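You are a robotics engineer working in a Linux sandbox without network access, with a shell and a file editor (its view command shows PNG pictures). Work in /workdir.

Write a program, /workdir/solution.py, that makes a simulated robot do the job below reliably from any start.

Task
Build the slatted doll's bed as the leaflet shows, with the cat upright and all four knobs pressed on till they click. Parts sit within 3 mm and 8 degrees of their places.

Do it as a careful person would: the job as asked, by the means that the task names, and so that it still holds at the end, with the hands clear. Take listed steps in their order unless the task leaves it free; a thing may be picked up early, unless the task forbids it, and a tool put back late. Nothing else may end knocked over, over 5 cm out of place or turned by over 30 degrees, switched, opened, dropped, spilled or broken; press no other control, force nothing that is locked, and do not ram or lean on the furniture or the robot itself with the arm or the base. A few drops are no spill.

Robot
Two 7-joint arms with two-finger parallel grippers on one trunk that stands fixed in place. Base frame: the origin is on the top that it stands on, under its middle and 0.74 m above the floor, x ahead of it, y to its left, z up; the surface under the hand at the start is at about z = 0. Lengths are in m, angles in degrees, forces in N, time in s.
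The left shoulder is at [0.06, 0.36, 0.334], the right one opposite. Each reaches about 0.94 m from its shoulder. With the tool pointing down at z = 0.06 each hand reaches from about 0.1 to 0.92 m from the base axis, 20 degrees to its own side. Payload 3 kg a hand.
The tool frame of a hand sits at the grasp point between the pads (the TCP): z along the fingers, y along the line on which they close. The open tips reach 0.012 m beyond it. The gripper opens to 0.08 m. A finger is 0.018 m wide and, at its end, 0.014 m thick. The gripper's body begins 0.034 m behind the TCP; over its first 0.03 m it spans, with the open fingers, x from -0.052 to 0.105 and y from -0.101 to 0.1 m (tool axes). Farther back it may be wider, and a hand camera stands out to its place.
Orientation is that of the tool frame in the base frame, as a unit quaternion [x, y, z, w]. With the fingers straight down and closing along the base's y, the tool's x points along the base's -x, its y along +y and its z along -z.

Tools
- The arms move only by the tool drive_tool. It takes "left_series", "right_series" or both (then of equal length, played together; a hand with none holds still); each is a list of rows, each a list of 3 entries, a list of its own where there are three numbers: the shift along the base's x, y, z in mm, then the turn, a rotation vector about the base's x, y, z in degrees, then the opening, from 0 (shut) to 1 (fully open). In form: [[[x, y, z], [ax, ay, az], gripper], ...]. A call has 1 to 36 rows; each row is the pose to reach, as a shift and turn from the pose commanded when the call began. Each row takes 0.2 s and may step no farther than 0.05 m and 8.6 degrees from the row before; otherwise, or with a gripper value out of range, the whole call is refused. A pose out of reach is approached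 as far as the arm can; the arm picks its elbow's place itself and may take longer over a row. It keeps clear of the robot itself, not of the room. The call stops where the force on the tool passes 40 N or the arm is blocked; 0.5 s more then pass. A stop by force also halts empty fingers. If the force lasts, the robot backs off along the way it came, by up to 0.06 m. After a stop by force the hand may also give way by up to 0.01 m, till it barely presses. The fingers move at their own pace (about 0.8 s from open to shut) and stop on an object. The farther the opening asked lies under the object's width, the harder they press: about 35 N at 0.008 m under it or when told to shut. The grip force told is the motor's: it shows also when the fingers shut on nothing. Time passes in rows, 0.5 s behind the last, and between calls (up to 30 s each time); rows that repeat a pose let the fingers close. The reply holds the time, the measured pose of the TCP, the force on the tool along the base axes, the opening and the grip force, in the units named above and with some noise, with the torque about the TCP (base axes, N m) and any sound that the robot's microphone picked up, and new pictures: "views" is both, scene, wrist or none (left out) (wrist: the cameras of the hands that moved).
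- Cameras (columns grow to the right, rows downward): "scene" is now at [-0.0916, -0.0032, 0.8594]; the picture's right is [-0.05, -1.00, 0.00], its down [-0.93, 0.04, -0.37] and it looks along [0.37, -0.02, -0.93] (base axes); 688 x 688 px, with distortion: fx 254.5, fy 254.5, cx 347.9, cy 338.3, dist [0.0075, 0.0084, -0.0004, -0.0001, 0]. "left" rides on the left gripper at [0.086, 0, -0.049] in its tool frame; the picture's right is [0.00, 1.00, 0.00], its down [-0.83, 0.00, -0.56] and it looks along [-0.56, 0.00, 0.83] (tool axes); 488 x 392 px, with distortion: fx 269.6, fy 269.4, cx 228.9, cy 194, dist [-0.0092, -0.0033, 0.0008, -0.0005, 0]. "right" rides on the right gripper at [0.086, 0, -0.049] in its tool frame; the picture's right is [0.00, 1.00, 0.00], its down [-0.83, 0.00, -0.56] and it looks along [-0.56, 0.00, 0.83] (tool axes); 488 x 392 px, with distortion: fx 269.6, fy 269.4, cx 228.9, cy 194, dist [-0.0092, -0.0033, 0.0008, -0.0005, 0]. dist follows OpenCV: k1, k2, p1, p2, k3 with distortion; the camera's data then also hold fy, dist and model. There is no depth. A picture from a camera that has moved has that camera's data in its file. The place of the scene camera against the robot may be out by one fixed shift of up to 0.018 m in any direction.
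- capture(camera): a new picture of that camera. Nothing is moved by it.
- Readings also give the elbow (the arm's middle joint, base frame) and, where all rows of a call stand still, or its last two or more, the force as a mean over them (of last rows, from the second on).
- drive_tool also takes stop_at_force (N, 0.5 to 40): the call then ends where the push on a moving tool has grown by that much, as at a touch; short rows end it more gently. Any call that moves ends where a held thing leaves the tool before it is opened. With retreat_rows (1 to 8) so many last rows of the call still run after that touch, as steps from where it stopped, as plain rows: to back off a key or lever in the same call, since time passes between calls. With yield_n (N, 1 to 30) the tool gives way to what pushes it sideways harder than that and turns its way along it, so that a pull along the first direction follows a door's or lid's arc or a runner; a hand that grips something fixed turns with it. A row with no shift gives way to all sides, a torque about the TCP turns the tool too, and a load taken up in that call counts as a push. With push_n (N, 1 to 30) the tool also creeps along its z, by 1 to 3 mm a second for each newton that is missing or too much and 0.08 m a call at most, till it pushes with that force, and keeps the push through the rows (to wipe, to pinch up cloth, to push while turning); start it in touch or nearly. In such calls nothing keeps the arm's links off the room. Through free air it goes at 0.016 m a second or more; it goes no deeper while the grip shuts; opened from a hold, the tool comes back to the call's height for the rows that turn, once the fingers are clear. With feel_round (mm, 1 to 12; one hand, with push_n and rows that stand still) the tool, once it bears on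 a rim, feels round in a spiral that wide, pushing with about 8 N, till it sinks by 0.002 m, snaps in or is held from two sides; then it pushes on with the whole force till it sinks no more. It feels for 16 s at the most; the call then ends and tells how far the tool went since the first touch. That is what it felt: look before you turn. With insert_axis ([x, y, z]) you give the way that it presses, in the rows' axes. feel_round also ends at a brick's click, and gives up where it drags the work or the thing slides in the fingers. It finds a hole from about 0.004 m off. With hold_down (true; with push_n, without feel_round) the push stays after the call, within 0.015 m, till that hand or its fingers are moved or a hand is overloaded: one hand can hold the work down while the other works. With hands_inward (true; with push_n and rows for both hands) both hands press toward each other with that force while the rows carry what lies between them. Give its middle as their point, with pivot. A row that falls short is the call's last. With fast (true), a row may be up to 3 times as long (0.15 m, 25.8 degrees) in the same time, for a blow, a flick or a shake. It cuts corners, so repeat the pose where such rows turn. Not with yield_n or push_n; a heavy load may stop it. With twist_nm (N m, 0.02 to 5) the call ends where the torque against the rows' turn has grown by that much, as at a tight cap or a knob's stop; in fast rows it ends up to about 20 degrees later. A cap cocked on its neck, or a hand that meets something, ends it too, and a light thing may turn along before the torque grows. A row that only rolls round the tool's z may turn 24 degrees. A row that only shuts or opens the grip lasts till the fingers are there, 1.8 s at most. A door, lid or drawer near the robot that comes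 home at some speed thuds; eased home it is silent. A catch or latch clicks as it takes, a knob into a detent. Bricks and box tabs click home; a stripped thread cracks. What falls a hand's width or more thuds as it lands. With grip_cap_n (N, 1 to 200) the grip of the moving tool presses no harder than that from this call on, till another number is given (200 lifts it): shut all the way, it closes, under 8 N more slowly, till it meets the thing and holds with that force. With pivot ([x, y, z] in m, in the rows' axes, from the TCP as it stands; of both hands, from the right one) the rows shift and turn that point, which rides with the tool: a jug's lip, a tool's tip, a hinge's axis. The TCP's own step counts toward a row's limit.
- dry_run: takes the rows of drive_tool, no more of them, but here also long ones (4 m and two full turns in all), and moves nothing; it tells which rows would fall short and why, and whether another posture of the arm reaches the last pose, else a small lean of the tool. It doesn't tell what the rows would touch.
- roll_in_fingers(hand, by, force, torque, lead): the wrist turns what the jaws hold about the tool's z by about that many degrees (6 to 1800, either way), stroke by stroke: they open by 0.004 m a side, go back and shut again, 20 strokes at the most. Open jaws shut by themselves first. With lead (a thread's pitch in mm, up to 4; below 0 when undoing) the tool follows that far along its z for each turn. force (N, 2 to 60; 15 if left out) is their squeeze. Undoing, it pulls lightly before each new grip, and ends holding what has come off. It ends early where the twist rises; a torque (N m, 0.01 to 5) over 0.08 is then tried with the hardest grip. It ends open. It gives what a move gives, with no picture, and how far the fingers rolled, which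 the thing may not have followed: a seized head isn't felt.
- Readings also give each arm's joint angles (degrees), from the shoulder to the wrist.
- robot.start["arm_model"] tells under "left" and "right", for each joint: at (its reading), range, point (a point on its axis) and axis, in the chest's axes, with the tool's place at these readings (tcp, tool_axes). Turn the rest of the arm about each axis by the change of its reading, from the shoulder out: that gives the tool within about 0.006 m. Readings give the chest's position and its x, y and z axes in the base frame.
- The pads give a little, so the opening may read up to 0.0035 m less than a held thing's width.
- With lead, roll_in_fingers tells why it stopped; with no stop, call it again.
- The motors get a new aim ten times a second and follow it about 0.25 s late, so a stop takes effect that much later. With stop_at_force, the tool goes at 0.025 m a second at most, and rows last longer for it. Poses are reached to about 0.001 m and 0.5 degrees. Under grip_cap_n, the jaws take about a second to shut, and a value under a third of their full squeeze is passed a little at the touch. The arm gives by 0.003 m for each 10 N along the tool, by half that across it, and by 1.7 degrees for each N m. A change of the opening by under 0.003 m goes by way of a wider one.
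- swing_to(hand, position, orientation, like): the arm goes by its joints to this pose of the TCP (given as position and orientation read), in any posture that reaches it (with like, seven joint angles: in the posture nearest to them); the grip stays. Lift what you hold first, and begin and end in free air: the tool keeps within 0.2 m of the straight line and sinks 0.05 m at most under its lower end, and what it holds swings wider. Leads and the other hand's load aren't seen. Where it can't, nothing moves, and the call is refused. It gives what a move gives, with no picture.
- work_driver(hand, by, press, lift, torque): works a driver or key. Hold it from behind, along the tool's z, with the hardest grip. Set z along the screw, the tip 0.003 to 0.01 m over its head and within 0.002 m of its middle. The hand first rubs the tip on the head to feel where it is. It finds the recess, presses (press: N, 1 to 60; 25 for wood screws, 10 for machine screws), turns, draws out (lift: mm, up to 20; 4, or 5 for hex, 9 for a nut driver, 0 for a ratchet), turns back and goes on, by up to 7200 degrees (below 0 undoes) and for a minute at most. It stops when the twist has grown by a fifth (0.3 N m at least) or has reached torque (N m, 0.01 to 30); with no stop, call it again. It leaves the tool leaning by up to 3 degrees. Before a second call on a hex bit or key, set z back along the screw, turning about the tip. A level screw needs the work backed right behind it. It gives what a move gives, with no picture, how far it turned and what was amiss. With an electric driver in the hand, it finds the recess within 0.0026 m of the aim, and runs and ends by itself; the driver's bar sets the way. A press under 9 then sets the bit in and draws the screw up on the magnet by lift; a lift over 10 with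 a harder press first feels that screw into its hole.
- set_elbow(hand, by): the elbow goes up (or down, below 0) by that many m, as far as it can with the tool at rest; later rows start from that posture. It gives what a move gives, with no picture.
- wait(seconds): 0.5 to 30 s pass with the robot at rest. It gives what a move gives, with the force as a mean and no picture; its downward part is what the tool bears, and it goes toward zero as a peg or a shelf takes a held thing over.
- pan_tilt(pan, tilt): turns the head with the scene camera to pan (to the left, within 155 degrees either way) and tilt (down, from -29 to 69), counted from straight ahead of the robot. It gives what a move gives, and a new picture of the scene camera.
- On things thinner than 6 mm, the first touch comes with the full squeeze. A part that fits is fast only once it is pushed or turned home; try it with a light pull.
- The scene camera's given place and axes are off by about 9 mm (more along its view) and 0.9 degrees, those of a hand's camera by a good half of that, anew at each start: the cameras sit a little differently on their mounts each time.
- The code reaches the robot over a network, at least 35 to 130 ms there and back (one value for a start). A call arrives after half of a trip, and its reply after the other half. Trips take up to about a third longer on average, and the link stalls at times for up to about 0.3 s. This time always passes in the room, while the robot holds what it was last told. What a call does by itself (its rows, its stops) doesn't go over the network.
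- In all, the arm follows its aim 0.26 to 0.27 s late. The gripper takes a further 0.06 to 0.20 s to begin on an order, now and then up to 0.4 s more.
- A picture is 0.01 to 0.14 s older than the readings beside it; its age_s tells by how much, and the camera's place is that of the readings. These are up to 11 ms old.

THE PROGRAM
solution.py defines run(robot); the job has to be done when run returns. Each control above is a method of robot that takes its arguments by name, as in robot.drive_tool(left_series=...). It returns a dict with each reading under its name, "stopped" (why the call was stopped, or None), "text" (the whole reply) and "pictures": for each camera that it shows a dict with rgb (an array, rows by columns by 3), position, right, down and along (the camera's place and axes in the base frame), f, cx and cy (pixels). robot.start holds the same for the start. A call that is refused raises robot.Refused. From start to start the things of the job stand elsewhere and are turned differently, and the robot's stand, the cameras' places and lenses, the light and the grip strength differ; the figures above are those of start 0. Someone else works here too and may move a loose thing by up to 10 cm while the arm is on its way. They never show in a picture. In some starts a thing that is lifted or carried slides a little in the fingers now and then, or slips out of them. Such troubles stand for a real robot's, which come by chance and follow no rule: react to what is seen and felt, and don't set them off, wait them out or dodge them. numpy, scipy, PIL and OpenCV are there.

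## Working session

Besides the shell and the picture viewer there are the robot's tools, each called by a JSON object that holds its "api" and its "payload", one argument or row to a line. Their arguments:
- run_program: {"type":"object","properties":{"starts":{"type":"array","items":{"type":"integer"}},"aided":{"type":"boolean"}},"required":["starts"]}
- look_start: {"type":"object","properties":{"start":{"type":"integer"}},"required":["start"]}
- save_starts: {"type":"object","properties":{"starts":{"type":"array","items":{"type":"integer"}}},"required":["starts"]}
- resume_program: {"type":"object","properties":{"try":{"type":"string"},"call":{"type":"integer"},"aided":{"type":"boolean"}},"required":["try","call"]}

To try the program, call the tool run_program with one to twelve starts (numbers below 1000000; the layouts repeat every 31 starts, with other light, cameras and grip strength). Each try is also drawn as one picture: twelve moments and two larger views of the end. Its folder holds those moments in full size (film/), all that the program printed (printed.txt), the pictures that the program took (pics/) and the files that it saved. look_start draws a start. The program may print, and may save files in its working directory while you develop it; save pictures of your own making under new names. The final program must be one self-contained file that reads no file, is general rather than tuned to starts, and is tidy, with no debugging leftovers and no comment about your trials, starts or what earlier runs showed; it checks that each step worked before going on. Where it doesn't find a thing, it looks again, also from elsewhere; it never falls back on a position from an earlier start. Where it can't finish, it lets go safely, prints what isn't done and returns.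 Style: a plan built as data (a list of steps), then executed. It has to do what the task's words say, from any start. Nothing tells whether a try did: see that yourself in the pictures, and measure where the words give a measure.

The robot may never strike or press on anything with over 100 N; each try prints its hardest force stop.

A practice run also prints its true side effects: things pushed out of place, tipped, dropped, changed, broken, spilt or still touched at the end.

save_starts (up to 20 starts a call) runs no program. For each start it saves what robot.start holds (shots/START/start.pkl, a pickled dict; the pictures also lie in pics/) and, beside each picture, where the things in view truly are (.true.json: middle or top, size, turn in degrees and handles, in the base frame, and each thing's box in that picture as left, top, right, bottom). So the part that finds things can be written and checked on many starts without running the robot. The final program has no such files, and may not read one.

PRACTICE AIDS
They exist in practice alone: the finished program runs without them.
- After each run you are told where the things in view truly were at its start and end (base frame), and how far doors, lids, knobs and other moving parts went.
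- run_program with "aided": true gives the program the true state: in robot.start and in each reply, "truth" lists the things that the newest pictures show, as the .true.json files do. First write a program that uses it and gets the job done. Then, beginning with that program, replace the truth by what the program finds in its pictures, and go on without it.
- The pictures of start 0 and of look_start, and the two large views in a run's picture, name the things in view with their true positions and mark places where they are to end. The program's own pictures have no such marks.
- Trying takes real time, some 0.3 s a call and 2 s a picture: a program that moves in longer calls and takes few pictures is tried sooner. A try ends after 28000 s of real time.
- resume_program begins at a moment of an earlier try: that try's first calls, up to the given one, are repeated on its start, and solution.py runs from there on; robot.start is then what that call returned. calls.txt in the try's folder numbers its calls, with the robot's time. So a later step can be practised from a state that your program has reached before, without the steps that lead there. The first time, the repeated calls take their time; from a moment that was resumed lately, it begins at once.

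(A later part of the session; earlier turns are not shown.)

```bash
cd /workdir && cat src/i_find.py
```

```text
# ---------------------------------------------------------------- finding things in pictures

CELL = 0.0025
WHOLE_TABLE = np.array([[-0.1, -0.85], [0.75, 1.1]])
LIKELY, SURE = 0.42, 0.62
UNEXPECTED, EXPECTED = 0.3, 0.55
FREE_SPREAD = (0.004, 0.004, 0.004, 0.08, 0.08, 0.08)


def overhead(views, paint, height, region, blockers):
    """A map of a level: how much of the paint the pictures show at each cell, and how many of them show the cell."""
    xs, ys = (np.arange(low, high, CELL) for low, high in region.T)
    votes, count = np.zeros((2, len(xs), len(ys)), np.float32)
    corners = np.stack(np.meshgrid(region[0, 0] + CELL * (np.arange(len(xs) // 4 + 1) * 4 + 1.5),
                                   region[0, 1] + CELL * (np.arange(len(ys) // 4 + 1) * 4 + 1.5), height,
                                   indexing="ij"), -1)[:, :, 0]
    for view in views:
        pixels = cv2.resize(np.float32(view.project(corners)), None, fx=4, fy=4)[:len(xs), :len(ys)]
        shown = cv2.remap(view.uncovered(blockers), pixels, None, cv2.INTER_LINEAR)
        votes += shown * sample(likeness(view.colours, paint), pixels)
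        count += shown
    return votes, count


def footprint(shape, at):
    """A mask of the cells that a shape covers from above, about its middle."""
    size = int(shape.radius / CELL) + 5
    mask = np.zeros((2 * size + 1,) * 2, np.uint8)
    pieces = shape.hulls or np.split(shape.corners, len(shape.boxes))
    for piece in pieces:
        cells = ((piece - shape.middle) @ at[:2, :3].T / CELL + size)[:, ::-1]
        cv2.fillConvexPoly(mask, cv2.convexHull((cells * 16).astype(np.int32)), 1, shift=4)
    return mask


def proposals(views, kind, rest, region, blockers, most):
    """The poses, in one way of resting, at which patches of the kind's paint have its outline: a list for each."""
    middle = apply(rest, kind.shape.middle)
    votes, count = overhead(views, kind.paint, middle[2] + 0.2 * (middle[2] - rest_height(kind, rest)), region, blockers)
    share = votes / (count + 0.6)
    lever = np.linalg.norm((apply(rest, kind.shape.corners) - middle)[:, :2], axis=1).max()
    period = 360 / kind.alike if abs(rest[2, 2]) > 0.9 else 360
    yaws = np.arange(0, period, min(30.0, np.degrees(0.011 / lever)))
    best, best_yaw = np.zeros((2,) + share.shape, np.float32)
    for yaw in yaws:
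        mask = footprint(kind.shape, turn("z", yaw) @ rest)
        inner = cv2.erode(mask, np.ones((2, 2))) if mask.sum() > 60 else mask
        ring = cv2.dilate(mask, np.ones((7, 7))) - cv2.dilate(mask, np.ones((3, 3)))
        match = cv2.filter2D(share, -1, np.float32(inner / inner.sum() - 0.8 * ring / ring.sum()))
        best_yaw[match > best] = yaw
        best = np.maximum(best, match)
    cells = np.argwhere((best == ndimage.maximum_filter(best, 9)) & (best > max(0.15, 0.25 * best.max())))
    cells = sorted(cells, key=lambda cell: -best[tuple(cell)])[:most]
    flips = (0, 180) if period > 180 else (0,)
    return [[shift(*region[0] + CELL * cell) @ turn("z", best_yaw[tuple(cell)] + flip) @ shift(*-middle[:2]) @ rest
             for flip in flips] for cell in cells]


def rest_height(kind, at):
    return apply(at, np.concatenate(kind.shape.hulls or [kind.shape.corners]))[:, 2].min()


def paint_share(views, kind, at, blockers):
    """How much of a thing that the pictures can show has its paint, and how many pictures' worth they show."""
    cores = kind.shape.cores
    sizes = cores.half.prod(1)
    random = np.random.default_rng(0)
    which = random.choice(len(cores), 60, p=sizes / sizes.sum())
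    points = apply(at, cores.where[which, :3, 3] + random.uniform(-1, 1, (60, 3)) * np.maximum(cores.half[which] - 0.002, 0))
    shares = [np.zeros(0)]
    for view in views:
        pixels = view.project(points)
        shown = view.inside(pixels) & ~hidden(points, view.camera[:3, 3], view.body + blockers)
        shares.append(likeness(sample(view.colours, pixels[None])[0], kind.paint)[shown])
    shares = np.concatenate(shares)
    return float(shares.sum() / (len(shares) + 3)), len(shares) / len(points)


def best_views(views, kind, at, blockers, most=4):
    """The pictures that show most of a thing's edges, for its size in them."""
    worth = [len(visible_edges(view, kind.shape, at, blockers, 4.0)[0]) for view in views]
    return [views[k] for k in np.argsort(worth)[::-1][:most] if worth[k] >= 4]


def borne_out(views, kind, at, blockers, agreement, trust):
    """How well pictures bear out a thing's pose (0 to 1), by its fitted edges, its outline and its paint. Glare and
    shade hide the paint, so for a thing that is expected there, a greater share (trust) is granted without it."""
    painted, shown = paint_share(views, kind, at, blockers)
    outline = search(views, kind.shape, at, blockers, 0.0)[1]
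    print('   ', kind.name, at[:3, 3].round(3), round(at[2, 2], 2), 'agree %.2f outline %.2f paint %.2f shown %.1f' % (agreement, outline, painted, shown)) if VERBOSE > 1 else 0  #DEV
    return (agreement + outline) / 2 * min(1.0, trust + painted) * min(1.0, 0.65 + shown / 4)


def follow(views, kind, at, blockers, reach, turn_reach, trust=UNEXPECTED):
    """Fixes a resting thing that is about at a pose. Gives its pose and how well the pictures bear it out (0 to 1)."""
    views = best_views(views, kind, at, blockers)
    if not views:
        return at, 0.0
    turns = turn_reach > 0 and (kind.alike < ROUND or abs(at[2, 2]) < 0.9)
    at = search(views, kind.shape, at, blockers, reach, turn_reach * turns)[0]
    spread = np.multiply(LEVEL_SPREAD, [1, 1, max(turns, 1e-3)])
    values, _, agreement = fit(lambda v: [(view, view.camera, kind.shape, on_level(at, v), blockers) for view in views], spread)
    return on_level(at, values), borne_out(views, kind, on_level(at, values), blockers, agreement, trust)


def follow_freely(views, kind, at, blockers, spread=FREE_SPREAD, trust=UNEXPECTED):
    """The same for a thing that may also be higher, lower or tilted."""
    def placed(values):
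        return at @ shift(*kind.shape.middle) @ twist(values) @ shift(*-kind.shape.middle)

    values, _, agreement = fit(lambda v: [(view, view.camera, kind.shape, placed(v), blockers) for view in views],
                               spread, (6.0, 4.0, 2.5, 1.5))
    return placed(values), borne_out(views, kind, placed(values), blockers, agreement, trust)


def track_frame(views, at, blockers):
    """The frame's pose from close by, where it was last seen or a few millimetres off; and how sure that is."""
    def fitted(start, reaches):
        values, _, agreement = fit(lambda v: [(view, view.camera, FRAME.shape, on_level(start, v), blockers)
                                              for view in views], [0.002, 0.002, 0.005], reaches)
        return on_level(start, values), agreement

    found = fitted(at, (4.0, 2.5, 1.5))
    if found[1] < 0.8:
        slid = search(views, FRAME.shape, at, blockers, 0.009, 4.0)[0]
        found = max(found, fitted(slid, (3.0, 2.0, 1.5)), key=lambda item: item[1])
    return found


def find(views, kind, blockers, region=WHOLE_TABLE, wanted=1, least=LIKELY):
    """The likeliest poses of so many things of a kind, as (score, pose)."""
    found = []
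    for rest in kind.rests:
        for guesses in proposals(views, kind, rest, region, blockers, wanted + 4):
            for guess in guesses:
                lever = np.linalg.norm(np.ptp(apply(guess, kind.shape.corners)[:, :2], axis=0)) / 2
                at, score = follow(views, kind, guess, blockers, 0.006, min(45.0, np.degrees(0.014 / lever)))
                found = distinct(kind, found + [(score, at)])
            if sum(score > SURE for score, _ in found) >= wanted:
                return found[:wanted]
    return [(score, at) for score, at in found[:wanted] if score > least]


def painted_points(views, paint, region, blockers, same_paint):
    """Points in space that the pictures show in a paint for which no known thing accounts, and how surely."""
    lines = [np.arange(low, high, 0.004) for low, high in (*region.T, (0.003, 0.14))]
    points = np.stack(np.meshgrid(*lines), -1).reshape(-1, len(lines[2]), 3).astype(np.float32)
    votes = []
    for view in views:
        pixels, painted = view.project(points), likeness(view.colours, paint)
        against = (1 - painted) * (0.6 + 1.4 * likeness(view.colours, "table"))
        vote = sample(np.float32(painted * view.uncovered(same_paint) - against), pixels)
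        votes.append((vote * view.inside(pixels)).ravel().astype(np.float32))
    keep = np.maximum(votes, 0).sum(0) > 1.5
    points = points.reshape(-1, 3)[keep]
    merit = sum(vote[keep] * ~hidden(points, view.camera[:3, 3], view.body + blockers) for view, vote in zip(views, votes))
    return points[merit > 1.5], merit[merit > 1.5]


def streaks(points, merit, length, most=3):
    """The middles and directions of the straight streaks, of about this length, that hold most of the points."""
    random, found = np.random.default_rng(0), []
    while len(found) < most and len(points) > 15:
        best = np.zeros(len(points))
        for a, b in points[random.integers(len(points), size=(300, 2))]:
            along = (points - (a + b) / 2) @ unit(b - a)
            aside = np.linalg.norm(points - (a + b) / 2 - np.outer(along, unit(b - a)), axis=1)
            weights = merit * np.exp(-(aside / 0.014) ** 4) * (np.abs(along) < 0.6 * length)
            best = weights if weights.sum() > best.sum() else best
        middle = np.average(points, 0, best)
        way = np.linalg.eigh(np.cov(points.T, aweights=best))[1][:, 2]
        found.append((middle + way * np.percentile((points[best > 0.5] - middle) @ way, (1, 99)).mean(), way))
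        points, merit = points[best < 0.01], merit[best < 0.01]
    return found


def find_tumbled(views, kind, blockers, same_paint, region):
    """The likeliest pose of a part that may lie on other things or lean against them, as (score, pose)."""
    shape, found = kind.shape, [(0.0, None)]
    sizes = np.ptp(shape.corners, axis=0)
    for middle, way in streaks(*painted_points(views, kind.paint, region, blockers, same_paint), sizes.max()):
        across = unit(np.cross(UP, way) + 1e-6)
        streak = np.array([way, across, np.cross(way, across)]).T
        for rest, flip in itertools.product(kind.rests, (0, 180)):
            long = rest[:3, shape.long_axis]
            at = turn("z", flip - np.degrees(np.arctan2(long[1], long[0]))) @ pose(axes=rest[:3, :3]) @ shift(*-shape.middle)
            is_long = sizes.max() > 0.06 and abs(long[2]) < 0.5
            at = pose(middle, streak if is_long else np.eye(3)) @ at
            some = best_views(views, kind, at, blockers, 5)
            if some and not (flip and kind.alike == 2 and rest[2, 2] > 0.9):
                for first, reach, turn_reach in ((1, 0.012, 30 * is_long), (2, 0.012, 6), (0, 0.016, 6), (1, 0.004, 15 * is_long)):
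                    plane = pose(apply(at, shape.middle), np.roll(streak if is_long else np.eye(3), -first, 1))
                    at = search(some, shape, at, blockers, reach, turn_reach, plane=plane)[0]
                at, score = follow_freely(some, kind, at, blockers)
                height, gap = rest_height(kind, at), gaps(shape.cores.moved(at), blockers).min()
                if height > -0.003 and gap > -0.0075 and min(height, gap) < 0.006:
                    found.append((score, at))
        if max(score for score, _ in found) > SURE:
            break
    return max(found, key=lambda item: item[0])


def distinct(kind, found):
    """The surest first, and none that takes the room of a surer one."""
    kept, cores = [], kind.shape.cores
    for score, at in sorted(found, key=lambda item: -item[0]):
        if all(gaps(cores.moved(at), cores.moved(other)).min() > -0.002 for _, other in kept):
            kept.append((score, at))
    return kept


def find_leaflets(views):
    """The leaflets that stand along the far side of the table."""
    def best(at, *reaches):
        some = best_views(views, LEAFLET, at, Boxes(), 4)
        return search(some, LEAFLET.shape, at, Boxes(), *reaches, doubt=100) if some else (at, 0.0)

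    def apart_from(found, distance):
        kept = []
        for at, score in sorted(found, key=lambda item: -item[1]):
            if all(np.abs(at[:2, 3] - other[:2, 3]).max() > distance for other, _ in kept):
                kept.append((at, score))
        return kept

    rough = [best(shift(x, y), 0.055, 5.0, 0.007) for x in (0.47, 0.56, 0.65) for y in np.arange(-0.9, 1.0, 0.1)]
    exact = [best(at, 0.014, 2.0, 0.002) for at, _ in apart_from(rough, 0.015)[:12]]
    print('leaflets', [(at[:2, 3].round(3).tolist(), round(score, 2)) for at, score in apart_from(exact, 0.015)[:6]]) if VERBOSE else 0  #DEV
    return [at for at, score in apart_from(exact, 0.4) if score > 0.25]


def find_clutter(views, known):
    """Boxes over whatever else lies on the table: low ones over narrow patches, tall ones over wide patches."""
    region = np.array([[0.0, WHOLE_TABLE[0, 1]], [0.7, WHOLE_TABLE[1, 1]]])
    votes, count = overhead(views, "table", 0.015, region, known.grown(0.002))
    mask = cv2.morphologyEx(np.uint8((votes < 0.25 * count) & (count > 0.9)), cv2.MORPH_OPEN, np.ones((3, 3)))
    labels, count = ndimage.label(mask)
    inset = ndimage.distance_transform_edt(mask) * CELL
    patches, boxes = [np.argwhere(labels == k + 1) for k in range(count)], Boxes()
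    while patches:
        cells = patches.pop()
        middle, size, angle = cv2.minAreaRect(np.float32(cells))
        if len(cells) < 0.7 * size[0] * size[1] and min(size) * CELL > 0.03:
            along = cells[:, np.ptp(cells, axis=0).argmax()]
            patches += [cells[along <= along.mean()], cells[along > along.mean()]]
            continue
        height = 0.17 if inset[tuple(cells.T)].max() > 0.025 else 0.032
        at = shift(*region[0] + CELL * np.array(middle), height / 2) @ turn("z", angle)
        is_shadow = gaps(Boxes(at, (0, 0, height / 2)), known)[0] < 0.018 and min(size) * CELL < 0.025
        if not is_shadow:
            boxes += Boxes(at, ((size[0] + 1) * CELL / 2, (size[1] + 1) * CELL / 2, height / 2))
    return boxes
```

{"api": "run_program", "payload": {
  "starts": [15,3111,21,30,3109,6219,3112,6200,6203,6205,6216,6224]
}}

```text
start 15: the program ran to its end; ended at 1074 s after 594 calls; force stops 1, the hardest at 43 N; side effects: none; picture: runs/030_start15/film.png
truly, at the start (base frame, m): doll bed frame middle [0.223, 0.059, 0.025], turned 150.0 degrees; bed lath middle [0.306, -0.123, 0.006], turned -89.0 degrees; bed lath middle [0.305, -0.166, 0.006], turned -91.0 degrees; bed lath middle [0.225, -0.207, 0.006], turned -91.0 degrees; bed lath middle [0.285, -0.271, 0.006], turned -81.0 degrees; bed lath middle [0.307, -0.335, 0.006], turned -80.0 degrees; headboard slat middle [0.355, 0.399, 0.06], turned -98.0 degrees; headboard slat middle [0.348, 0.347, 0.06], turned -98.0 degrees; headboard slat middle [0.34, 0.296, 0.06], turned -98.0 degrees; headboard slat middle [0.333, 0.244, 0.06], turned -98.0 degrees; footboard panel middle [0.283, 0.333, 0.04], turned -98.0 degrees; tall bed post middle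 [0.417, 0.39, 0.069], turned -98.0 degrees; tall bed post middle [0.409, 0.338, 0.069], turned -98.0 degrees; head rail middle [0.433, -0.304, 0.008], turned -179.0 degrees; short bed post middle [0.261, 0.502, 0.043], turned 133.0 degrees; short bed post middle [0.184, 0.29, 0.043], turned -74.0 degrees
truly, at the end (base frame, m): doll bed frame middle [0.217, 0.072, 0.025], turned 149.0 degrees; bed lath middle [0.251, 0.051, 0.05], turned 149.0 degrees; bed lath middle [0.183, 0.092, 0.05], turned -31.0 degrees; bed lath middle [0.149, 0.113, 0.05], turned 149.0 degrees; bed lath middle [0.218, 0.072, 0.05], turned 149.0 degrees; bed lath middle [0.285, 0.031, 0.05], turned 149.0 degrees; headboard slat middle [0.324, 0.023, 0.088], turned -31.0 degrees; headboard slat middle [0.338, 0.046, 0.088], turned 149.0 degrees; headboard slat middle [0.31, 0.0, 0.088], turned 149.0 degrees; headboard slat middle [0.297, -0.023, 0.088], turned -31.0 degrees; tall bed post middle [0.354, 0.073, 0.098], turned 59.0 degrees; tall bed post middle [0.28, -0.05, 0.098], turned -32.0 degrees; head rail middle [0.317, 0.011, 0.143], turned 149.0 degrees; foot rail middle [0.117, 0.132, 0.103], turned 149.0 degrees; ball knob middle [0.28, -0.05, 0.168], turned -79.0 degrees; ball knob middle [0.354, 0.073, 0.168], turned 134.0 degrees
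The bed is built.

start 3111: the program ran to its end; ended at 1963 s after 777 calls; force stops 0; side effects: none; picture: runs/030_start3111/film.png
truly, at the start (base frame, m): doll bed frame middle [0.28, 0.05, 0.025], turned -16.0 degrees; bed lath middle [0.26, -0.156, 0.006], turned -76.0 degrees; bed lath middle [0.47, -0.029, 0.006], turned 13.0 degrees; bed lath middle [0.296, -0.234, 0.006], turned -94.0 degrees; bed lath middle [0.307, -0.309, 0.006], turned 83.0 degrees; bed lath middle [0.407, -0.371, 0.006], turned 90.0 degrees; headboard slat middle [0.263, 0.434, 0.06], turned -83.0 degrees; headboard slat middle [0.269, 0.382, 0.06], turned -83.0 degrees; headboard slat middle [0.275, 0.331, 0.06], turned -83.0 degrees; headboard slat middle [0.281, 0.279, 0.06], turned -83.0 degrees; footboard panel middle [0.21, 0.352, 0.04], turned -83.0 degrees; tall bed post middle [0.324, 0.441, 0.069], turned -83.0 degrees; tall bed post middle [0.33, 0.39, 0.069], turned -83.0 degrees; head rail middle [0.427, -0.255, 0.008], turned -5.0 degrees; short bed post middle [0.268, 0.198, 0.043], turned -8.0 degrees; short bed post middle [0.381, 0.498, 0.043], turned 171.0 degrees
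truly, at the end (base frame, m): doll bed frame middle [0.262, -0.211, 0.025], turned -22.0 degrees; bed lath middle [0.263, -0.211, 0.05], turned 158.0 degrees; bed lath middle [0.188, -0.181, 0.05], turned 158.0 degrees; bed lath middle [0.298, -0.226, 0.05], turned -22.0 degrees; bed lath middle [0.335, -0.242, 0.05], turned 158.0 degrees; bed lath middle [0.225, -0.196, 0.05], turned 157.0 degrees; headboard slat middle [0.273, 0.413, 0.06], turned -83.0 degrees; headboard slat middle [0.28, 0.361, 0.06], turned -82.0 degrees; headboard slat middle [0.287, 0.309, 0.06], turned -83.0 degrees; headboard slat middle [0.293, 0.257, 0.06], turned -83.0 degrees; footboard panel middle [0.221, 0.331, 0.04], turned -83.0 degrees; tall bed post middle [0.334, 0.421, 0.069], turned -83.0 degrees; tall bed post middle [0.342, 0.369, 0.069], turned -82.0 degrees; head rail middle [0.427, -0.255, 0.008], turned -5.0 degrees; short bed post middle [0.268, 0.198, 0.043], turned -8.0 degrees; short bed post middle [0.381, 0.498, 0.043], turned 171.0 degrees
Stopped: no way was found to lay the laths in the frame.
Not done: lay the laths in the frame; stand the tall posts at the head; stand the slats between them; put the head rail on; stand the short posts at the foot; stand the cat panel between them; put the foot rail on; press the ball knobs on at the head; press the flat knobs on at the foot.

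start 21: the program ran to its end; ended at 1037 s after 597 calls; force stops 0; side effects: none; picture: runs/030_start21/film.png
truly, at the start (base frame, m): doll bed frame middle [0.343, 0.335, 0.025], turned -93.0 degrees; bed lath middle [0.435, 0.071, 0.006], turned -9.0 degrees; bed lath middle [0.078, 0.219, 0.006], turned -135.0 degrees; bed lath middle [0.281, 0.077, 0.006], turned -84.0 degrees; bed lath middle [0.322, 0.004, 0.006], turned -92.0 degrees; bed lath middle [0.288, -0.054, 0.006], turned 103.0 degrees; headboard slat middle [0.236, 0.746, 0.06], turned -78.0 degrees; headboard slat middle [0.247, 0.695, 0.06], turned -78.0 degrees; headboard slat middle [0.258, 0.644, 0.06], turned -78.0 degrees; headboard slat middle [0.269, 0.594, 0.06], turned -78.0 degrees; footboard panel middle [0.191, 0.66, 0.04], turned -78.0 degrees; tall bed post middle [0.296, 0.759, 0.069], turned -78.0 degrees; tall bed post middle [0.307, 0.708, 0.069], turned -78.0 degrees; head rail middle [0.543, 0.073, 0.008], turned 30.0 degrees; short bed post middle [0.328, 0.503, 0.043], turned -72.0 degrees; short bed post middle [0.194, 0.344, 0.043], turned 85.0 degrees
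truly, at the end (base frame, m): doll bed frame middle [0.345, 0.333, 0.025], turned -93.0 degrees; bed lath middle [0.345, 0.333, 0.05], turned 87.0 degrees; bed lath middle [0.349, 0.413, 0.05], turned 87.0 degrees; bed lath middle [0.341, 0.253, 0.05], turned -93.0 degrees; bed lath middle [0.347, 0.373, 0.05], turned -93.0 degrees; bed lath middle [0.343, 0.293, 0.05], turned -93.0 degrees; headboard slat middle [0.391, 0.448, 0.088], turned -93.0 degrees; headboard slat middle [0.364, 0.449, 0.088], turned 87.0 degrees; headboard slat middle [0.337, 0.45, 0.088], turned -92.0 degrees; headboard slat middle [0.31, 0.452, 0.088], turned -93.0 degrees; footboard panel middle [0.339, 0.216, 0.068], turned 177.0 degrees; tall bed post middle [0.278, 0.453, 0.098], turned 178.0 degrees; tall bed post middle [0.422, 0.447, 0.098], turned -92.0 degrees; head rail middle [0.35, 0.45, 0.143], turned 87.0 degrees; short bed post middle [0.268, 0.22, 0.078], turned 177.0 degrees; short bed post middle [0.412, 0.212, 0.078], turned 178.0 degrees
The bed is built.

start 30: the program ran to its end; ended at 1791 s after 1025 calls; force stops 0; side effects: none; picture: runs/030_start30/film.png
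truly, at the start (base frame, m): doll bed frame middle [0.315, 0.07, 0.025], turned -90.0 degrees; bed lath middle [0.298, -0.101, 0.006], turned -82.0 degrees; bed lath middle [0.106, 0.012, 0.006], turned 151.0 degrees; bed lath middle [0.178, -0.193, 0.006], turned -94.0 degrees; bed lath middle [0.313, -0.252, 0.006], turned -101.0 degrees; bed lath middle [0.224, -0.352, 0.006], turned -71.0 degrees; headboard slat middle [0.315, 0.419, 0.06], turned -87.0 degrees; headboard slat middle [0.318, 0.367, 0.06], turned -87.0 degrees; headboard slat middle [0.32, 0.315, 0.06], turned -87.0 degrees; headboard slat middle [0.323, 0.263, 0.06], turned -87.0 degrees; footboard panel middle [0.257, 0.341, 0.04], turned -87.0 degrees; tall bed post middle [0.377, 0.422, 0.069], turned -87.0 degrees; tall bed post middle [0.38, 0.37, 0.069], turned -87.0 degrees; head rail middle [0.421, -0.176, 0.008], turned -3.0 degrees; short bed post middle [0.186, 0.133, 0.043], turned 107.0 degrees; short bed post middle [0.243, 0.489, 0.043], turned 48.0 degrees
truly, at the end (base frame, m): doll bed frame middle [0.319, 0.077, 0.025], turned -90.0 degrees; bed lath middle [0.319, 0.038, 0.05], turned 90.0 degrees; bed lath middle [0.319, 0.157, 0.05], turned 90.0 degrees; bed lath middle [0.319, -0.002, 0.05], turned 90.0 degrees; bed lath middle [0.319, 0.077, 0.05], turned -90.0 degrees; bed lath middle [0.318, 0.117, 0.05], turned -90.0 degrees; headboard slat middle [0.359, 0.194, 0.088], turned -90.0 degrees; headboard slat middle [0.305, 0.194, 0.088], turned -90.0 degrees; headboard slat middle [0.278, 0.194, 0.088], turned -91.0 degrees; headboard slat middle [0.332, 0.194, 0.088], turned -90.0 degrees; footboard panel middle [0.318, -0.04, 0.068], turned 0.0 degrees;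 tall bed post middle [0.247, 0.194, 0.098], turned -90.0 degrees; tall bed post middle [0.391, 0.194, 0.098], turned 0.0 degrees; head rail middle [0.319, 0.194, 0.143], turned 90.0 degrees; short bed post middle [0.39, -0.04, 0.078], turned 90.0 degrees; short bed post middle [0.247, -0.04, 0.078], turned 180.0 degrees
Stopped: no hand can bring a ball knob to its seat.
Not done: press the ball knobs on at the head; press the flat knobs on at the foot.

start 3109: the program ran to its end; ended at 983 s after 558 calls; force stops 0; side effects: none; picture: runs/030_start3109/film.png
truly, at the start (base frame, m): doll bed frame middle [0.314, 0.053, 0.025], turned -92.0 degrees; bed lath middle [0.269, -0.117, 0.006], turned -92.0 degrees; bed lath middle [0.098, -0.14, 0.006], turned 105.0 degrees; bed lath middle [0.332, -0.185, 0.006], turned -92.0 degrees; bed lath middle [0.125, -0.234, 0.006], turned -88.0 degrees; bed lath middle [0.516, -0.217, 0.006], turned -77.0 degrees; headboard slat middle [0.267, 0.396, 0.06], turned -93.0 degrees; headboard slat middle [0.264, 0.344, 0.06], turned -93.0 degrees; headboard slat middle [0.261, 0.292, 0.06], turned -93.0 degrees; headboard slat middle [0.258, 0.24, 0.06], turned -93.0 degrees; footboard panel middle [0.201, 0.325, 0.04], turned -93.0 degrees; tall bed post middle [0.329, 0.392, 0.069], turned -93.0 degrees; tall bed post middle [0.326, 0.34, 0.069], turned -93.0 degrees; head rail middle [0.461, -0.334, 0.008], turned -101.0 degrees; short bed post middle [0.179, 0.038, 0.043], turned -95.0 degrees; short bed post middle [0.337, 0.455, 0.043], turned -66.0 degrees
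truly, at the end (base frame, m): doll bed frame middle [0.315, 0.053, 0.025], turned -92.0 degrees; bed lath middle [0.315, 0.052, 0.05], turned 88.0 degrees; bed lath middle [0.318, 0.133, 0.05], turned -92.0 degrees; bed lath middle [0.313, 0.013, 0.05], turned 88.0 degrees; bed lath middle [0.312, -0.027, 0.05], turned -92.0 degrees; bed lath middle [0.316, 0.092, 0.05], turned 88.0 degrees; headboard slat middle [0.306, 0.17, 0.088], turned -92.0 degrees; headboard slat middle [0.359, 0.168, 0.088], turned -92.0 degrees; headboard slat middle [0.332, 0.169, 0.088], turned 88.0 degrees; headboard slat middle [0.279, 0.171, 0.088], turned -92.0 degrees; footboard panel middle [0.311, -0.064, 0.068], turned -2.0 degrees; tall bed post middle [0.391, 0.167, 0.098], turned -2.0 degrees; tall bed post middle [0.247, 0.172, 0.098], turned -92.0 degrees; head rail middle [0.32, 0.17, 0.143], turned 88.0 degrees; short bed post middle [0.383, -0.067, 0.078], turned -92.0 degrees; short bed post middle [0.239, -0.062, 0.078], turned -92.0 degrees
The bed is built.

start 6219: the program ran to its end; ended at 1053 s after 584 calls; force stops 0; side effects: none; picture: runs/030_start6219/film.png
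truly, at the start (base frame, m): doll bed frame middle [0.315, 0.07, 0.025], turned -90.0 degrees; bed lath middle [0.154, 0.046, 0.006], turned -19.0 degrees; bed lath middle [0.301, -0.167, 0.006], turned -89.0 degrees; bed lath middle [0.286, -0.224, 0.006], turned -93.0 degrees; bed lath middle [0.268, -0.266, 0.006], turned -90.0 degrees; bed lath middle [0.29, -0.342, 0.006], turned -105.0 degrees; headboard slat middle [0.292, 0.407, 0.06], turned -95.0 degrees; headboard slat middle [0.287, 0.356, 0.06], turned -95.0 degrees; headboard slat middle [0.283, 0.304, 0.06], turned -95.0 degrees; headboard slat middle [0.278, 0.252, 0.06], turned -95.0 degrees; footboard panel middle [0.223, 0.338, 0.04], turned -95.0 degrees; tall bed post middle [0.353, 0.402, 0.069], turned -95.0 degrees; tall bed post middle [0.349, 0.35, 0.069], turned -95.0 degrees; head rail middle [0.415, -0.299, 0.008], turned 176.0 degrees; short bed post middle [0.49, 0.472, 0.043], turned 103.0 degrees; short bed post middle [0.436, 0.348, 0.043], turned -146.0 degrees
truly, at the end (base frame, m): doll bed frame middle [0.313, 0.069, 0.025], turned -90.0 degrees; bed lath middle [0.313, 0.109, 0.05], turned -90.0 degrees; bed lath middle [0.313, 0.069, 0.05], turned 90.0 degrees; bed lath middle [0.313, 0.149, 0.05], turned -90.0 degrees; bed lath middle [0.313, -0.01, 0.05], turned 90.0 degrees; bed lath middle [0.313, 0.03, 0.05], turned -90.0 degrees; headboard slat middle [0.3, 0.186, 0.088], turned -90.0 degrees; headboard slat middle [0.327, 0.186, 0.088], turned -91.0 degrees; headboard slat middle [0.273, 0.186, 0.088], turned -90.0 degrees; headboard slat middle [0.354, 0.187, 0.088], turned -90.0 degrees; footboard panel middle [0.313, -0.048, 0.068], turned 180.0 degrees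; tall bed post middle [0.242, 0.187, 0.098], turned -90.0 degrees; tall bed post middle [0.386, 0.186, 0.098], turned 180.0 degrees; head rail middle [0.314, 0.187, 0.143], turned -90.0 degrees; short bed post middle [0.242, -0.048, 0.078], turned 90.0 degrees; foot rail middle [0.314, -0.048, 0.103], turned 90.0 degrees
The bed is built.

start 3112: the program ran to its end; ended at 902 s after 608 calls; force stops 0; side effects: none; picture: runs/030_start3112/film.png
truly, at the start (base frame, m): doll bed frame middle [0.265, 0.52, 0.025], turned -90.0 degrees; bed lath middle [0.392, 0.463, 0.006], turned 179.0 degrees; bed lath middle [0.082, 0.522, 0.006], turned 28.0 degrees; bed lath middle [0.256, 0.2, 0.006], turned -76.0 degrees; bed lath middle [0.017, 0.208, 0.006], turned -26.0 degrees; bed lath middle [0.194, 0.092, 0.006], turned 85.0 degrees; headboard slat middle [0.155, 0.875, 0.06], turned -90.0 degrees; headboard slat middle [0.156, 0.823, 0.06], turned -90.0 degrees; headboard slat middle [0.156, 0.771, 0.06], turned -90.0 degrees; headboard slat middle [0.156, 0.719, 0.06], turned -90.0 degrees; footboard panel middle [0.094, 0.8, 0.04], turned -90.0 degrees; tall bed post middle [0.217, 0.876, 0.069], turned -90.0 degrees; tall bed post middle [0.218, 0.824, 0.069], turned -90.0 degrees; head rail middle [0.375, 0.272, 0.008], turned 170.0 degrees; short bed post middle [0.06, 0.659, 0.043], turned 28.0 degrees; short bed post middle [0.332, 0.939, 0.043], turned -24.0 degrees
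truly, at the end (base frame, m): doll bed frame middle [0.272, 0.541, 0.025], turned -90.0 degrees; bed lath middle [0.491, 0.048, 0.006], turned 90.0 degrees; bed lath middle [0.272, 0.621, 0.05], turned 90.0 degrees; bed lath middle [0.273, 0.501, 0.05], turned -90.0 degrees; bed lath middle [0.272, 0.541, 0.05], turned 90.0 degrees; bed lath middle [0.273, 0.582, 0.05], turned 90.0 degrees; head rail middle [0.375, 0.272, 0.008], turned 170.0 degrees; short bed post middle [0.06, 0.659, 0.043], turned 28.0 degrees; foot rail middle [0.524, 0.16, 0.008], turned 112.0 degrees; flat knob middle [0.384, 0.59, 0.009], turned 44.0 degrees
Stopped: there is no free way for the left arm.
Not done: lay the laths in the frame; stand the tall posts at the head; stand the slats between them; put the head rail on; stand the short posts at the foot; stand the cat panel between them; put the foot rail on; press the ball knobs on at the head; press the flat knobs on at the foot.

start 6200: the program ran to its end; ended at 996 s after 621 calls; force stops 0; side effects: none; picture: runs/030_start6200/film.png
truly, at the start (base frame, m): doll bed frame middle [0.315, 0.071, 0.025], turned -93.0 degrees; bed lath middle [0.301, -0.094, 0.006], turned -90.0 degrees; bed lath middle [0.286, -0.163, 0.006], turned -95.0 degrees; bed lath middle [0.305, -0.217, 0.006], turned -90.0 degrees; bed lath middle [0.129, -0.014, 0.006], turned 0.0 degrees; bed lath middle [0.146, -0.214, 0.006], turned 174.0 degrees; headboard slat middle [0.346, 0.407, 0.06], turned -85.0 degrees; headboard slat middle [0.35, 0.356, 0.06], turned -85.0 degrees; headboard slat middle [0.354, 0.304, 0.06], turned -85.0 degrees; headboard slat middle [0.358, 0.252, 0.06], turned -85.0 degrees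; footboard panel middle [0.29, 0.327, 0.04], turned -85.0 degrees; tall bed post middle [0.407, 0.412, 0.069], turned -85.0 degrees; tall bed post middle [0.412, 0.361, 0.069], turned -85.0 degrees; head rail middle [0.425, -0.178, 0.008], turned -170.0 degrees; short bed post middle [0.474, 0.4, 0.043], turned -10.0 degrees; short bed post middle [0.187, 0.266, 0.043], turned -83.0 degrees
truly, at the end (base frame, m): doll bed frame middle [0.308, 0.07, 0.025], turned -93.0 degrees; bed lath middle [0.306, 0.03, 0.05], turned 87.0 degrees; bed lath middle [0.308, 0.07, 0.05], turned 87.0 degrees; bed lath middle [0.304, -0.01, 0.05], turned -94.0 degrees; bed lath middle [0.314, 0.149, 0.05], turned -93.0 degrees; bed lath middle [0.31, 0.109, 0.05], turned 87.0 degrees; headboard slat middle [0.356, 0.184, 0.088], turned -93.0 degrees; headboard slat middle [0.302, 0.187, 0.088], turned -93.0 degrees; headboard slat middle [0.329, 0.186, 0.088], turned 87.0 degrees; headboard slat middle [0.275, 0.189, 0.088], turned 86.0 degrees; tall bed post middle [0.387, 0.183, 0.098], turned -93.0 degrees; tall bed post middle [0.243, 0.191, 0.098], turned -3.0 degrees; head rail middle [0.315, 0.187, 0.143], turned -94.0 degrees; short bed post middle [0.373, -0.052, 0.078], turned -94.0 degrees; short bed post middle [0.229, -0.043, 0.078], turned -3.0 degrees; foot rail middle [0.301, -0.047, 0.103], turned -93.0 degrees
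The bed is built.

start 6203: the program ran to its end; ended at 1014 s after 569 calls; force stops 0; side effects: none; picture: runs/030_start6203/film.png
truly, at the start (base frame, m): doll bed frame middle [0.315, 0.17, 0.025], turned -90.0 degrees; bed lath middle [0.265, 0.005, 0.006], turned -92.0 degrees; bed lath middle [0.265, -0.065, 0.006], turned -100.0 degrees; bed lath middle [0.165, 0.119, 0.006], turned 171.0 degrees; bed lath middle [0.212, -0.154, 0.006], turned -87.0 degrees; bed lath middle [0.255, -0.238, 0.006], turned -87.0 degrees; headboard slat middle [0.333, 0.52, 0.06], turned -88.0 degrees; headboard slat middle [0.335, 0.468, 0.06], turned -88.0 degrees; headboard slat middle [0.337, 0.417, 0.06], turned -88.0 degrees; headboard slat middle [0.34, 0.365, 0.06], turned -88.0 degrees; footboard panel middle [0.274, 0.443, 0.04], turned -88.0 degrees; tall bed post middle [0.395, 0.523, 0.069], turned -88.0 degrees; tall bed post middle [0.397, 0.471, 0.069], turned -88.0 degrees; head rail middle [0.413, -0.143, 0.008], turned -3.0 degrees; short bed post middle [0.46, 0.494, 0.043], turned -19.0 degrees; foot rail middle [0.487, -0.062, 0.008], turned 1.0 degrees
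truly, at the end (base frame, m): doll bed frame middle [0.273, 0.177, 0.025], turned -93.0 degrees; bed lath middle [0.27, 0.138, 0.05], turned -93.0 degrees; bed lath middle [0.272, 0.177, 0.05], turned 87.0 degrees; bed lath middle [0.277, 0.257, 0.05], turned 87.0 degrees; bed lath middle [0.274, 0.217, 0.05], turned -93.0 degrees; bed lath middle [0.268, 0.098, 0.05], turned -93.0 degrees; headboard slat middle [0.319, 0.292, 0.088], turned -93.0 degrees; headboard slat middle [0.238, 0.296, 0.088], turned -93.0 degrees; headboard slat middle [0.265, 0.295, 0.088], turned -93.0 degrees; headboard slat middle [0.292, 0.293, 0.088], turned -93.0 degrees; footboard panel middle [0.267, 0.06, 0.068], turned 177.0 degrees; tall bed post middle [0.351, 0.291, 0.098], turned 177.0 degrees; tall bed post middle [0.206, 0.298, 0.098], turned -93.0 degrees; head rail middle [0.278, 0.295, 0.143], turned -93.0 degrees; short bed post middle [0.195, 0.065, 0.078], turned 87.0 degrees; short bed post middle [0.339, 0.057, 0.078], turned -93.0 degrees
The bed is built.

start 6205: the program ran to its end; ended at 1085 s after 614 calls; force stops 0; side effects: none; picture: runs/030_start6205/film.png
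truly, at the start (base frame, m): doll bed frame middle [0.246, -0.045, 0.025], turned -90.0 degrees; bed lath middle [0.277, -0.216, 0.006], turned -87.0 degrees; bed lath middle [0.229, -0.365, 0.006], turned -100.0 degrees; bed lath middle [0.295, -0.307, 0.006], turned -98.0 degrees; bed lath middle [0.354, -0.46, 0.006], turned -86.0 degrees; bed lath middle [0.305, -0.419, 0.006], turned -90.0 degrees; headboard slat middle [0.393, 0.359, 0.06], turned -86.0 degrees; headboard slat middle [0.397, 0.307, 0.06], turned -86.0 degrees; headboard slat middle [0.401, 0.255, 0.06], turned -86.0 degrees; headboard slat middle [0.405, 0.204, 0.06], turned -86.0 degrees; footboard panel middle [0.337, 0.28, 0.04], turned -86.0 degrees; tall bed post middle [0.455, 0.364, 0.069], turned -86.0 degrees; tall bed post middle [0.459, 0.312, 0.069], turned -86.0 degrees; head rail middle [0.43, -0.323, 0.008], turned -5.0 degrees; short bed post middle [0.401, -0.123, 0.043], turned 3.0 degrees; short bed post middle [0.24, 0.292, 0.011], turned -90.0 degrees
truly, at the end (base frame, m): doll bed frame middle [0.247, -0.051, 0.025], turned -92.0 degrees; bed lath middle [0.248, -0.01, 0.05], turned -91.0 degrees; bed lath middle [0.245, -0.13, 0.05], turned -92.0 degrees; bed lath middle [0.248, -0.05, 0.05], turned 88.0 degrees; bed lath middle [0.249, 0.029, 0.05], turned -91.0 degrees; bed lath middle [0.246, -0.09, 0.05], turned -92.0 degrees; footboard panel middle [0.244, -0.168, 0.068], turned -1.0 degrees; tall bed post middle [0.178, 0.068, 0.098], turned -89.0 degrees; head rail middle [0.25, 0.066, 0.143], turned -92.0 degrees; short bed post middle [0.172, -0.166, 0.078], turned 88.0 degrees; short bed post middle [0.316, -0.17, 0.078], turned 89.0 degrees; foot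 rail middle [0.244, -0.168, 0.103], turned 88.0 degrees; ball knob middle [0.178, 0.068, 0.168], turned -88.0 degrees; ball knob middle [0.322, 0.064, 0.168], turned 97.0 degrees; flat knob middle [0.172, -0.166, 0.12], turned 39.0 degrees; flat knob middle [0.316, -0.17, 0.12], turned 22.0 degrees
The bed is built.

start 6216: the program ran to its end; ended at 1142 s after 680 calls; force stops 0; side effects: none; picture: runs/030_start6216/film.png
truly, at the start (base frame, m): doll bed frame middle [0.208, 0.029, 0.025], turned 1.0 degrees; bed lath middle [0.167, -0.208, 0.006], turned 84.0 degrees; bed lath middle [0.562, -0.341, 0.006], turned 6.0 degrees; bed lath middle [0.255, -0.317, 0.006], turned -90.0 degrees; bed lath middle [0.253, -0.366, 0.006], turned -95.0 degrees; bed lath middle [0.283, -0.441, 0.006], turned -96.0 degrees; headboard slat middle [0.303, 0.351, 0.06], turned -70.0 degrees; headboard slat middle [0.321, 0.302, 0.06], turned -70.0 degrees; headboard slat middle [0.339, 0.254, 0.06], turned -70.0 degrees; headboard slat middle [0.356, 0.205, 0.06], turned -70.0 degrees; footboard panel middle [0.27, 0.259, 0.04], turned -70.0 degrees; tall bed post middle [0.361, 0.373, 0.069], turned -70.0 degrees; tall bed post middle [0.379, 0.324, 0.069], turned -70.0 degrees; head rail middle [0.384, -0.311, 0.008], turned 9.0 degrees; short bed post middle [0.144, 0.172, 0.043], turned -141.0 degrees; short bed post middle [0.407, 0.055, 0.043], turned 72.0 degrees
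truly, at the end (base frame, m): doll bed frame middle [0.233, 0.028, 0.025], turned -1.0 degrees; bed lath middle [0.153, 0.029, 0.05], turned 180.0 degrees; bed lath middle [0.192, 0.028, 0.05], turned 179.0 degrees; bed lath middle [0.233, 0.028, 0.05], turned 179.0 degrees; bed lath middle [0.313, 0.027, 0.05], turned 180.0 degrees; bed lath middle [0.273, 0.027, 0.05], turned -1.0 degrees; headboard slat middle [0.115, -0.012, 0.088], turned -1.0 degrees; headboard slat middle [0.116, 0.069, 0.088], turned 179.0 degrees; headboard slat middle [0.116, 0.042, 0.088], turned -1.0 degrees; headboard slat middle [0.116, 0.016, 0.088], turned -1.0 degrees; footboard panel middle [0.35, 0.027, 0.068], turned -91.0 degrees; tall bed post middle [0.116, -0.043, 0.098], turned -1.0 degrees; tall bed post middle [0.117, 0.101, 0.098], turned -1.0 degrees; head rail middle [0.117, 0.028, 0.143], turned 179.0 degrees; short bed post middle [0.349, -0.046, 0.078], turned 92.0 degrees; short bed post middle [0.351, 0.098, 0.078], turned 91.0 degrees
The bed is built.

start 6224: the program ran to its end; ended at 850 s after 487 calls; force stops 0; side effects: none; picture: runs/030_start6224/film.png
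truly, at the start (base frame, m): doll bed frame middle [0.328, 0.034, 0.025], turned -95.0 degrees; bed lath middle [0.141, -0.081, 0.006], turned 126.0 degrees; bed lath middle [0.376, -0.132, 0.006], turned -88.0 degrees; bed lath middle [0.094, -0.17, 0.006], turned 82.0 degrees; bed lath middle [0.241, -0.29, 0.006], turned -76.0 degrees; bed lath middle [0.306, -0.364, 0.006], turned -77.0 degrees; headboard slat middle [0.318, 0.363, 0.06], turned -89.0 degrees; headboard slat middle [0.319, 0.311, 0.06], turned -89.0 degrees; headboard slat middle [0.32, 0.259, 0.06], turned -89.0 degrees; headboard slat middle [0.32, 0.207, 0.06], turned -89.0 degrees; footboard panel middle [0.257, 0.288, 0.04], turned -89.0 degrees; tall bed post middle [0.38, 0.364, 0.069], turned -89.0 degrees; tall bed post middle [0.381, 0.312, 0.069], turned -89.0 degrees; head rail middle [0.519, -0.423, 0.008], turned 116.0 degrees; short bed post middle [0.13, 0.147, 0.043], turned 38.0 degrees; short bed post middle [0.466, 0.159, 0.043], turned 139.0 degrees
truly, at the end (base frame, m): doll bed frame middle [0.328, 0.03, 0.025], turned -95.0 degrees; bed lath middle [0.321, -0.05, 0.05], turned 85.0 degrees; bed lath middle [0.331, 0.069, 0.05], turned 85.0 degrees; bed lath middle [0.334, 0.109, 0.05], turned 85.0 degrees; bed lath middle [0.328, 0.03, 0.05], turned -95.0 degrees; bed lath middle [0.324, -0.01, 0.05], turned 85.0 degrees; headboard slat middle [0.351, 0.145, 0.088], turned -95.0 degrees; headboard slat middle [0.378, 0.143, 0.088], turned 85.0 degrees; headboard slat middle [0.324, 0.148, 0.088], turned 85.0 degrees; footboard panel middle [0.318, -0.087, 0.068], turned 175.0 degrees; tall bed post middle [0.266, 0.153, 0.098], turned -95.0 degrees; tall bed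 post middle [0.41, 0.14, 0.098], turned -5.0 degrees; head rail middle [0.338, 0.146, 0.143], turned -95.0 degrees; short bed post middle [0.246, -0.08, 0.078], turned 175.0 degrees; short bed post middle [0.389, -0.093, 0.078], turned 86.0 degrees; foot rail middle [0.317, -0.087, 0.103], turned 85.0 degrees
The bed is built.
```

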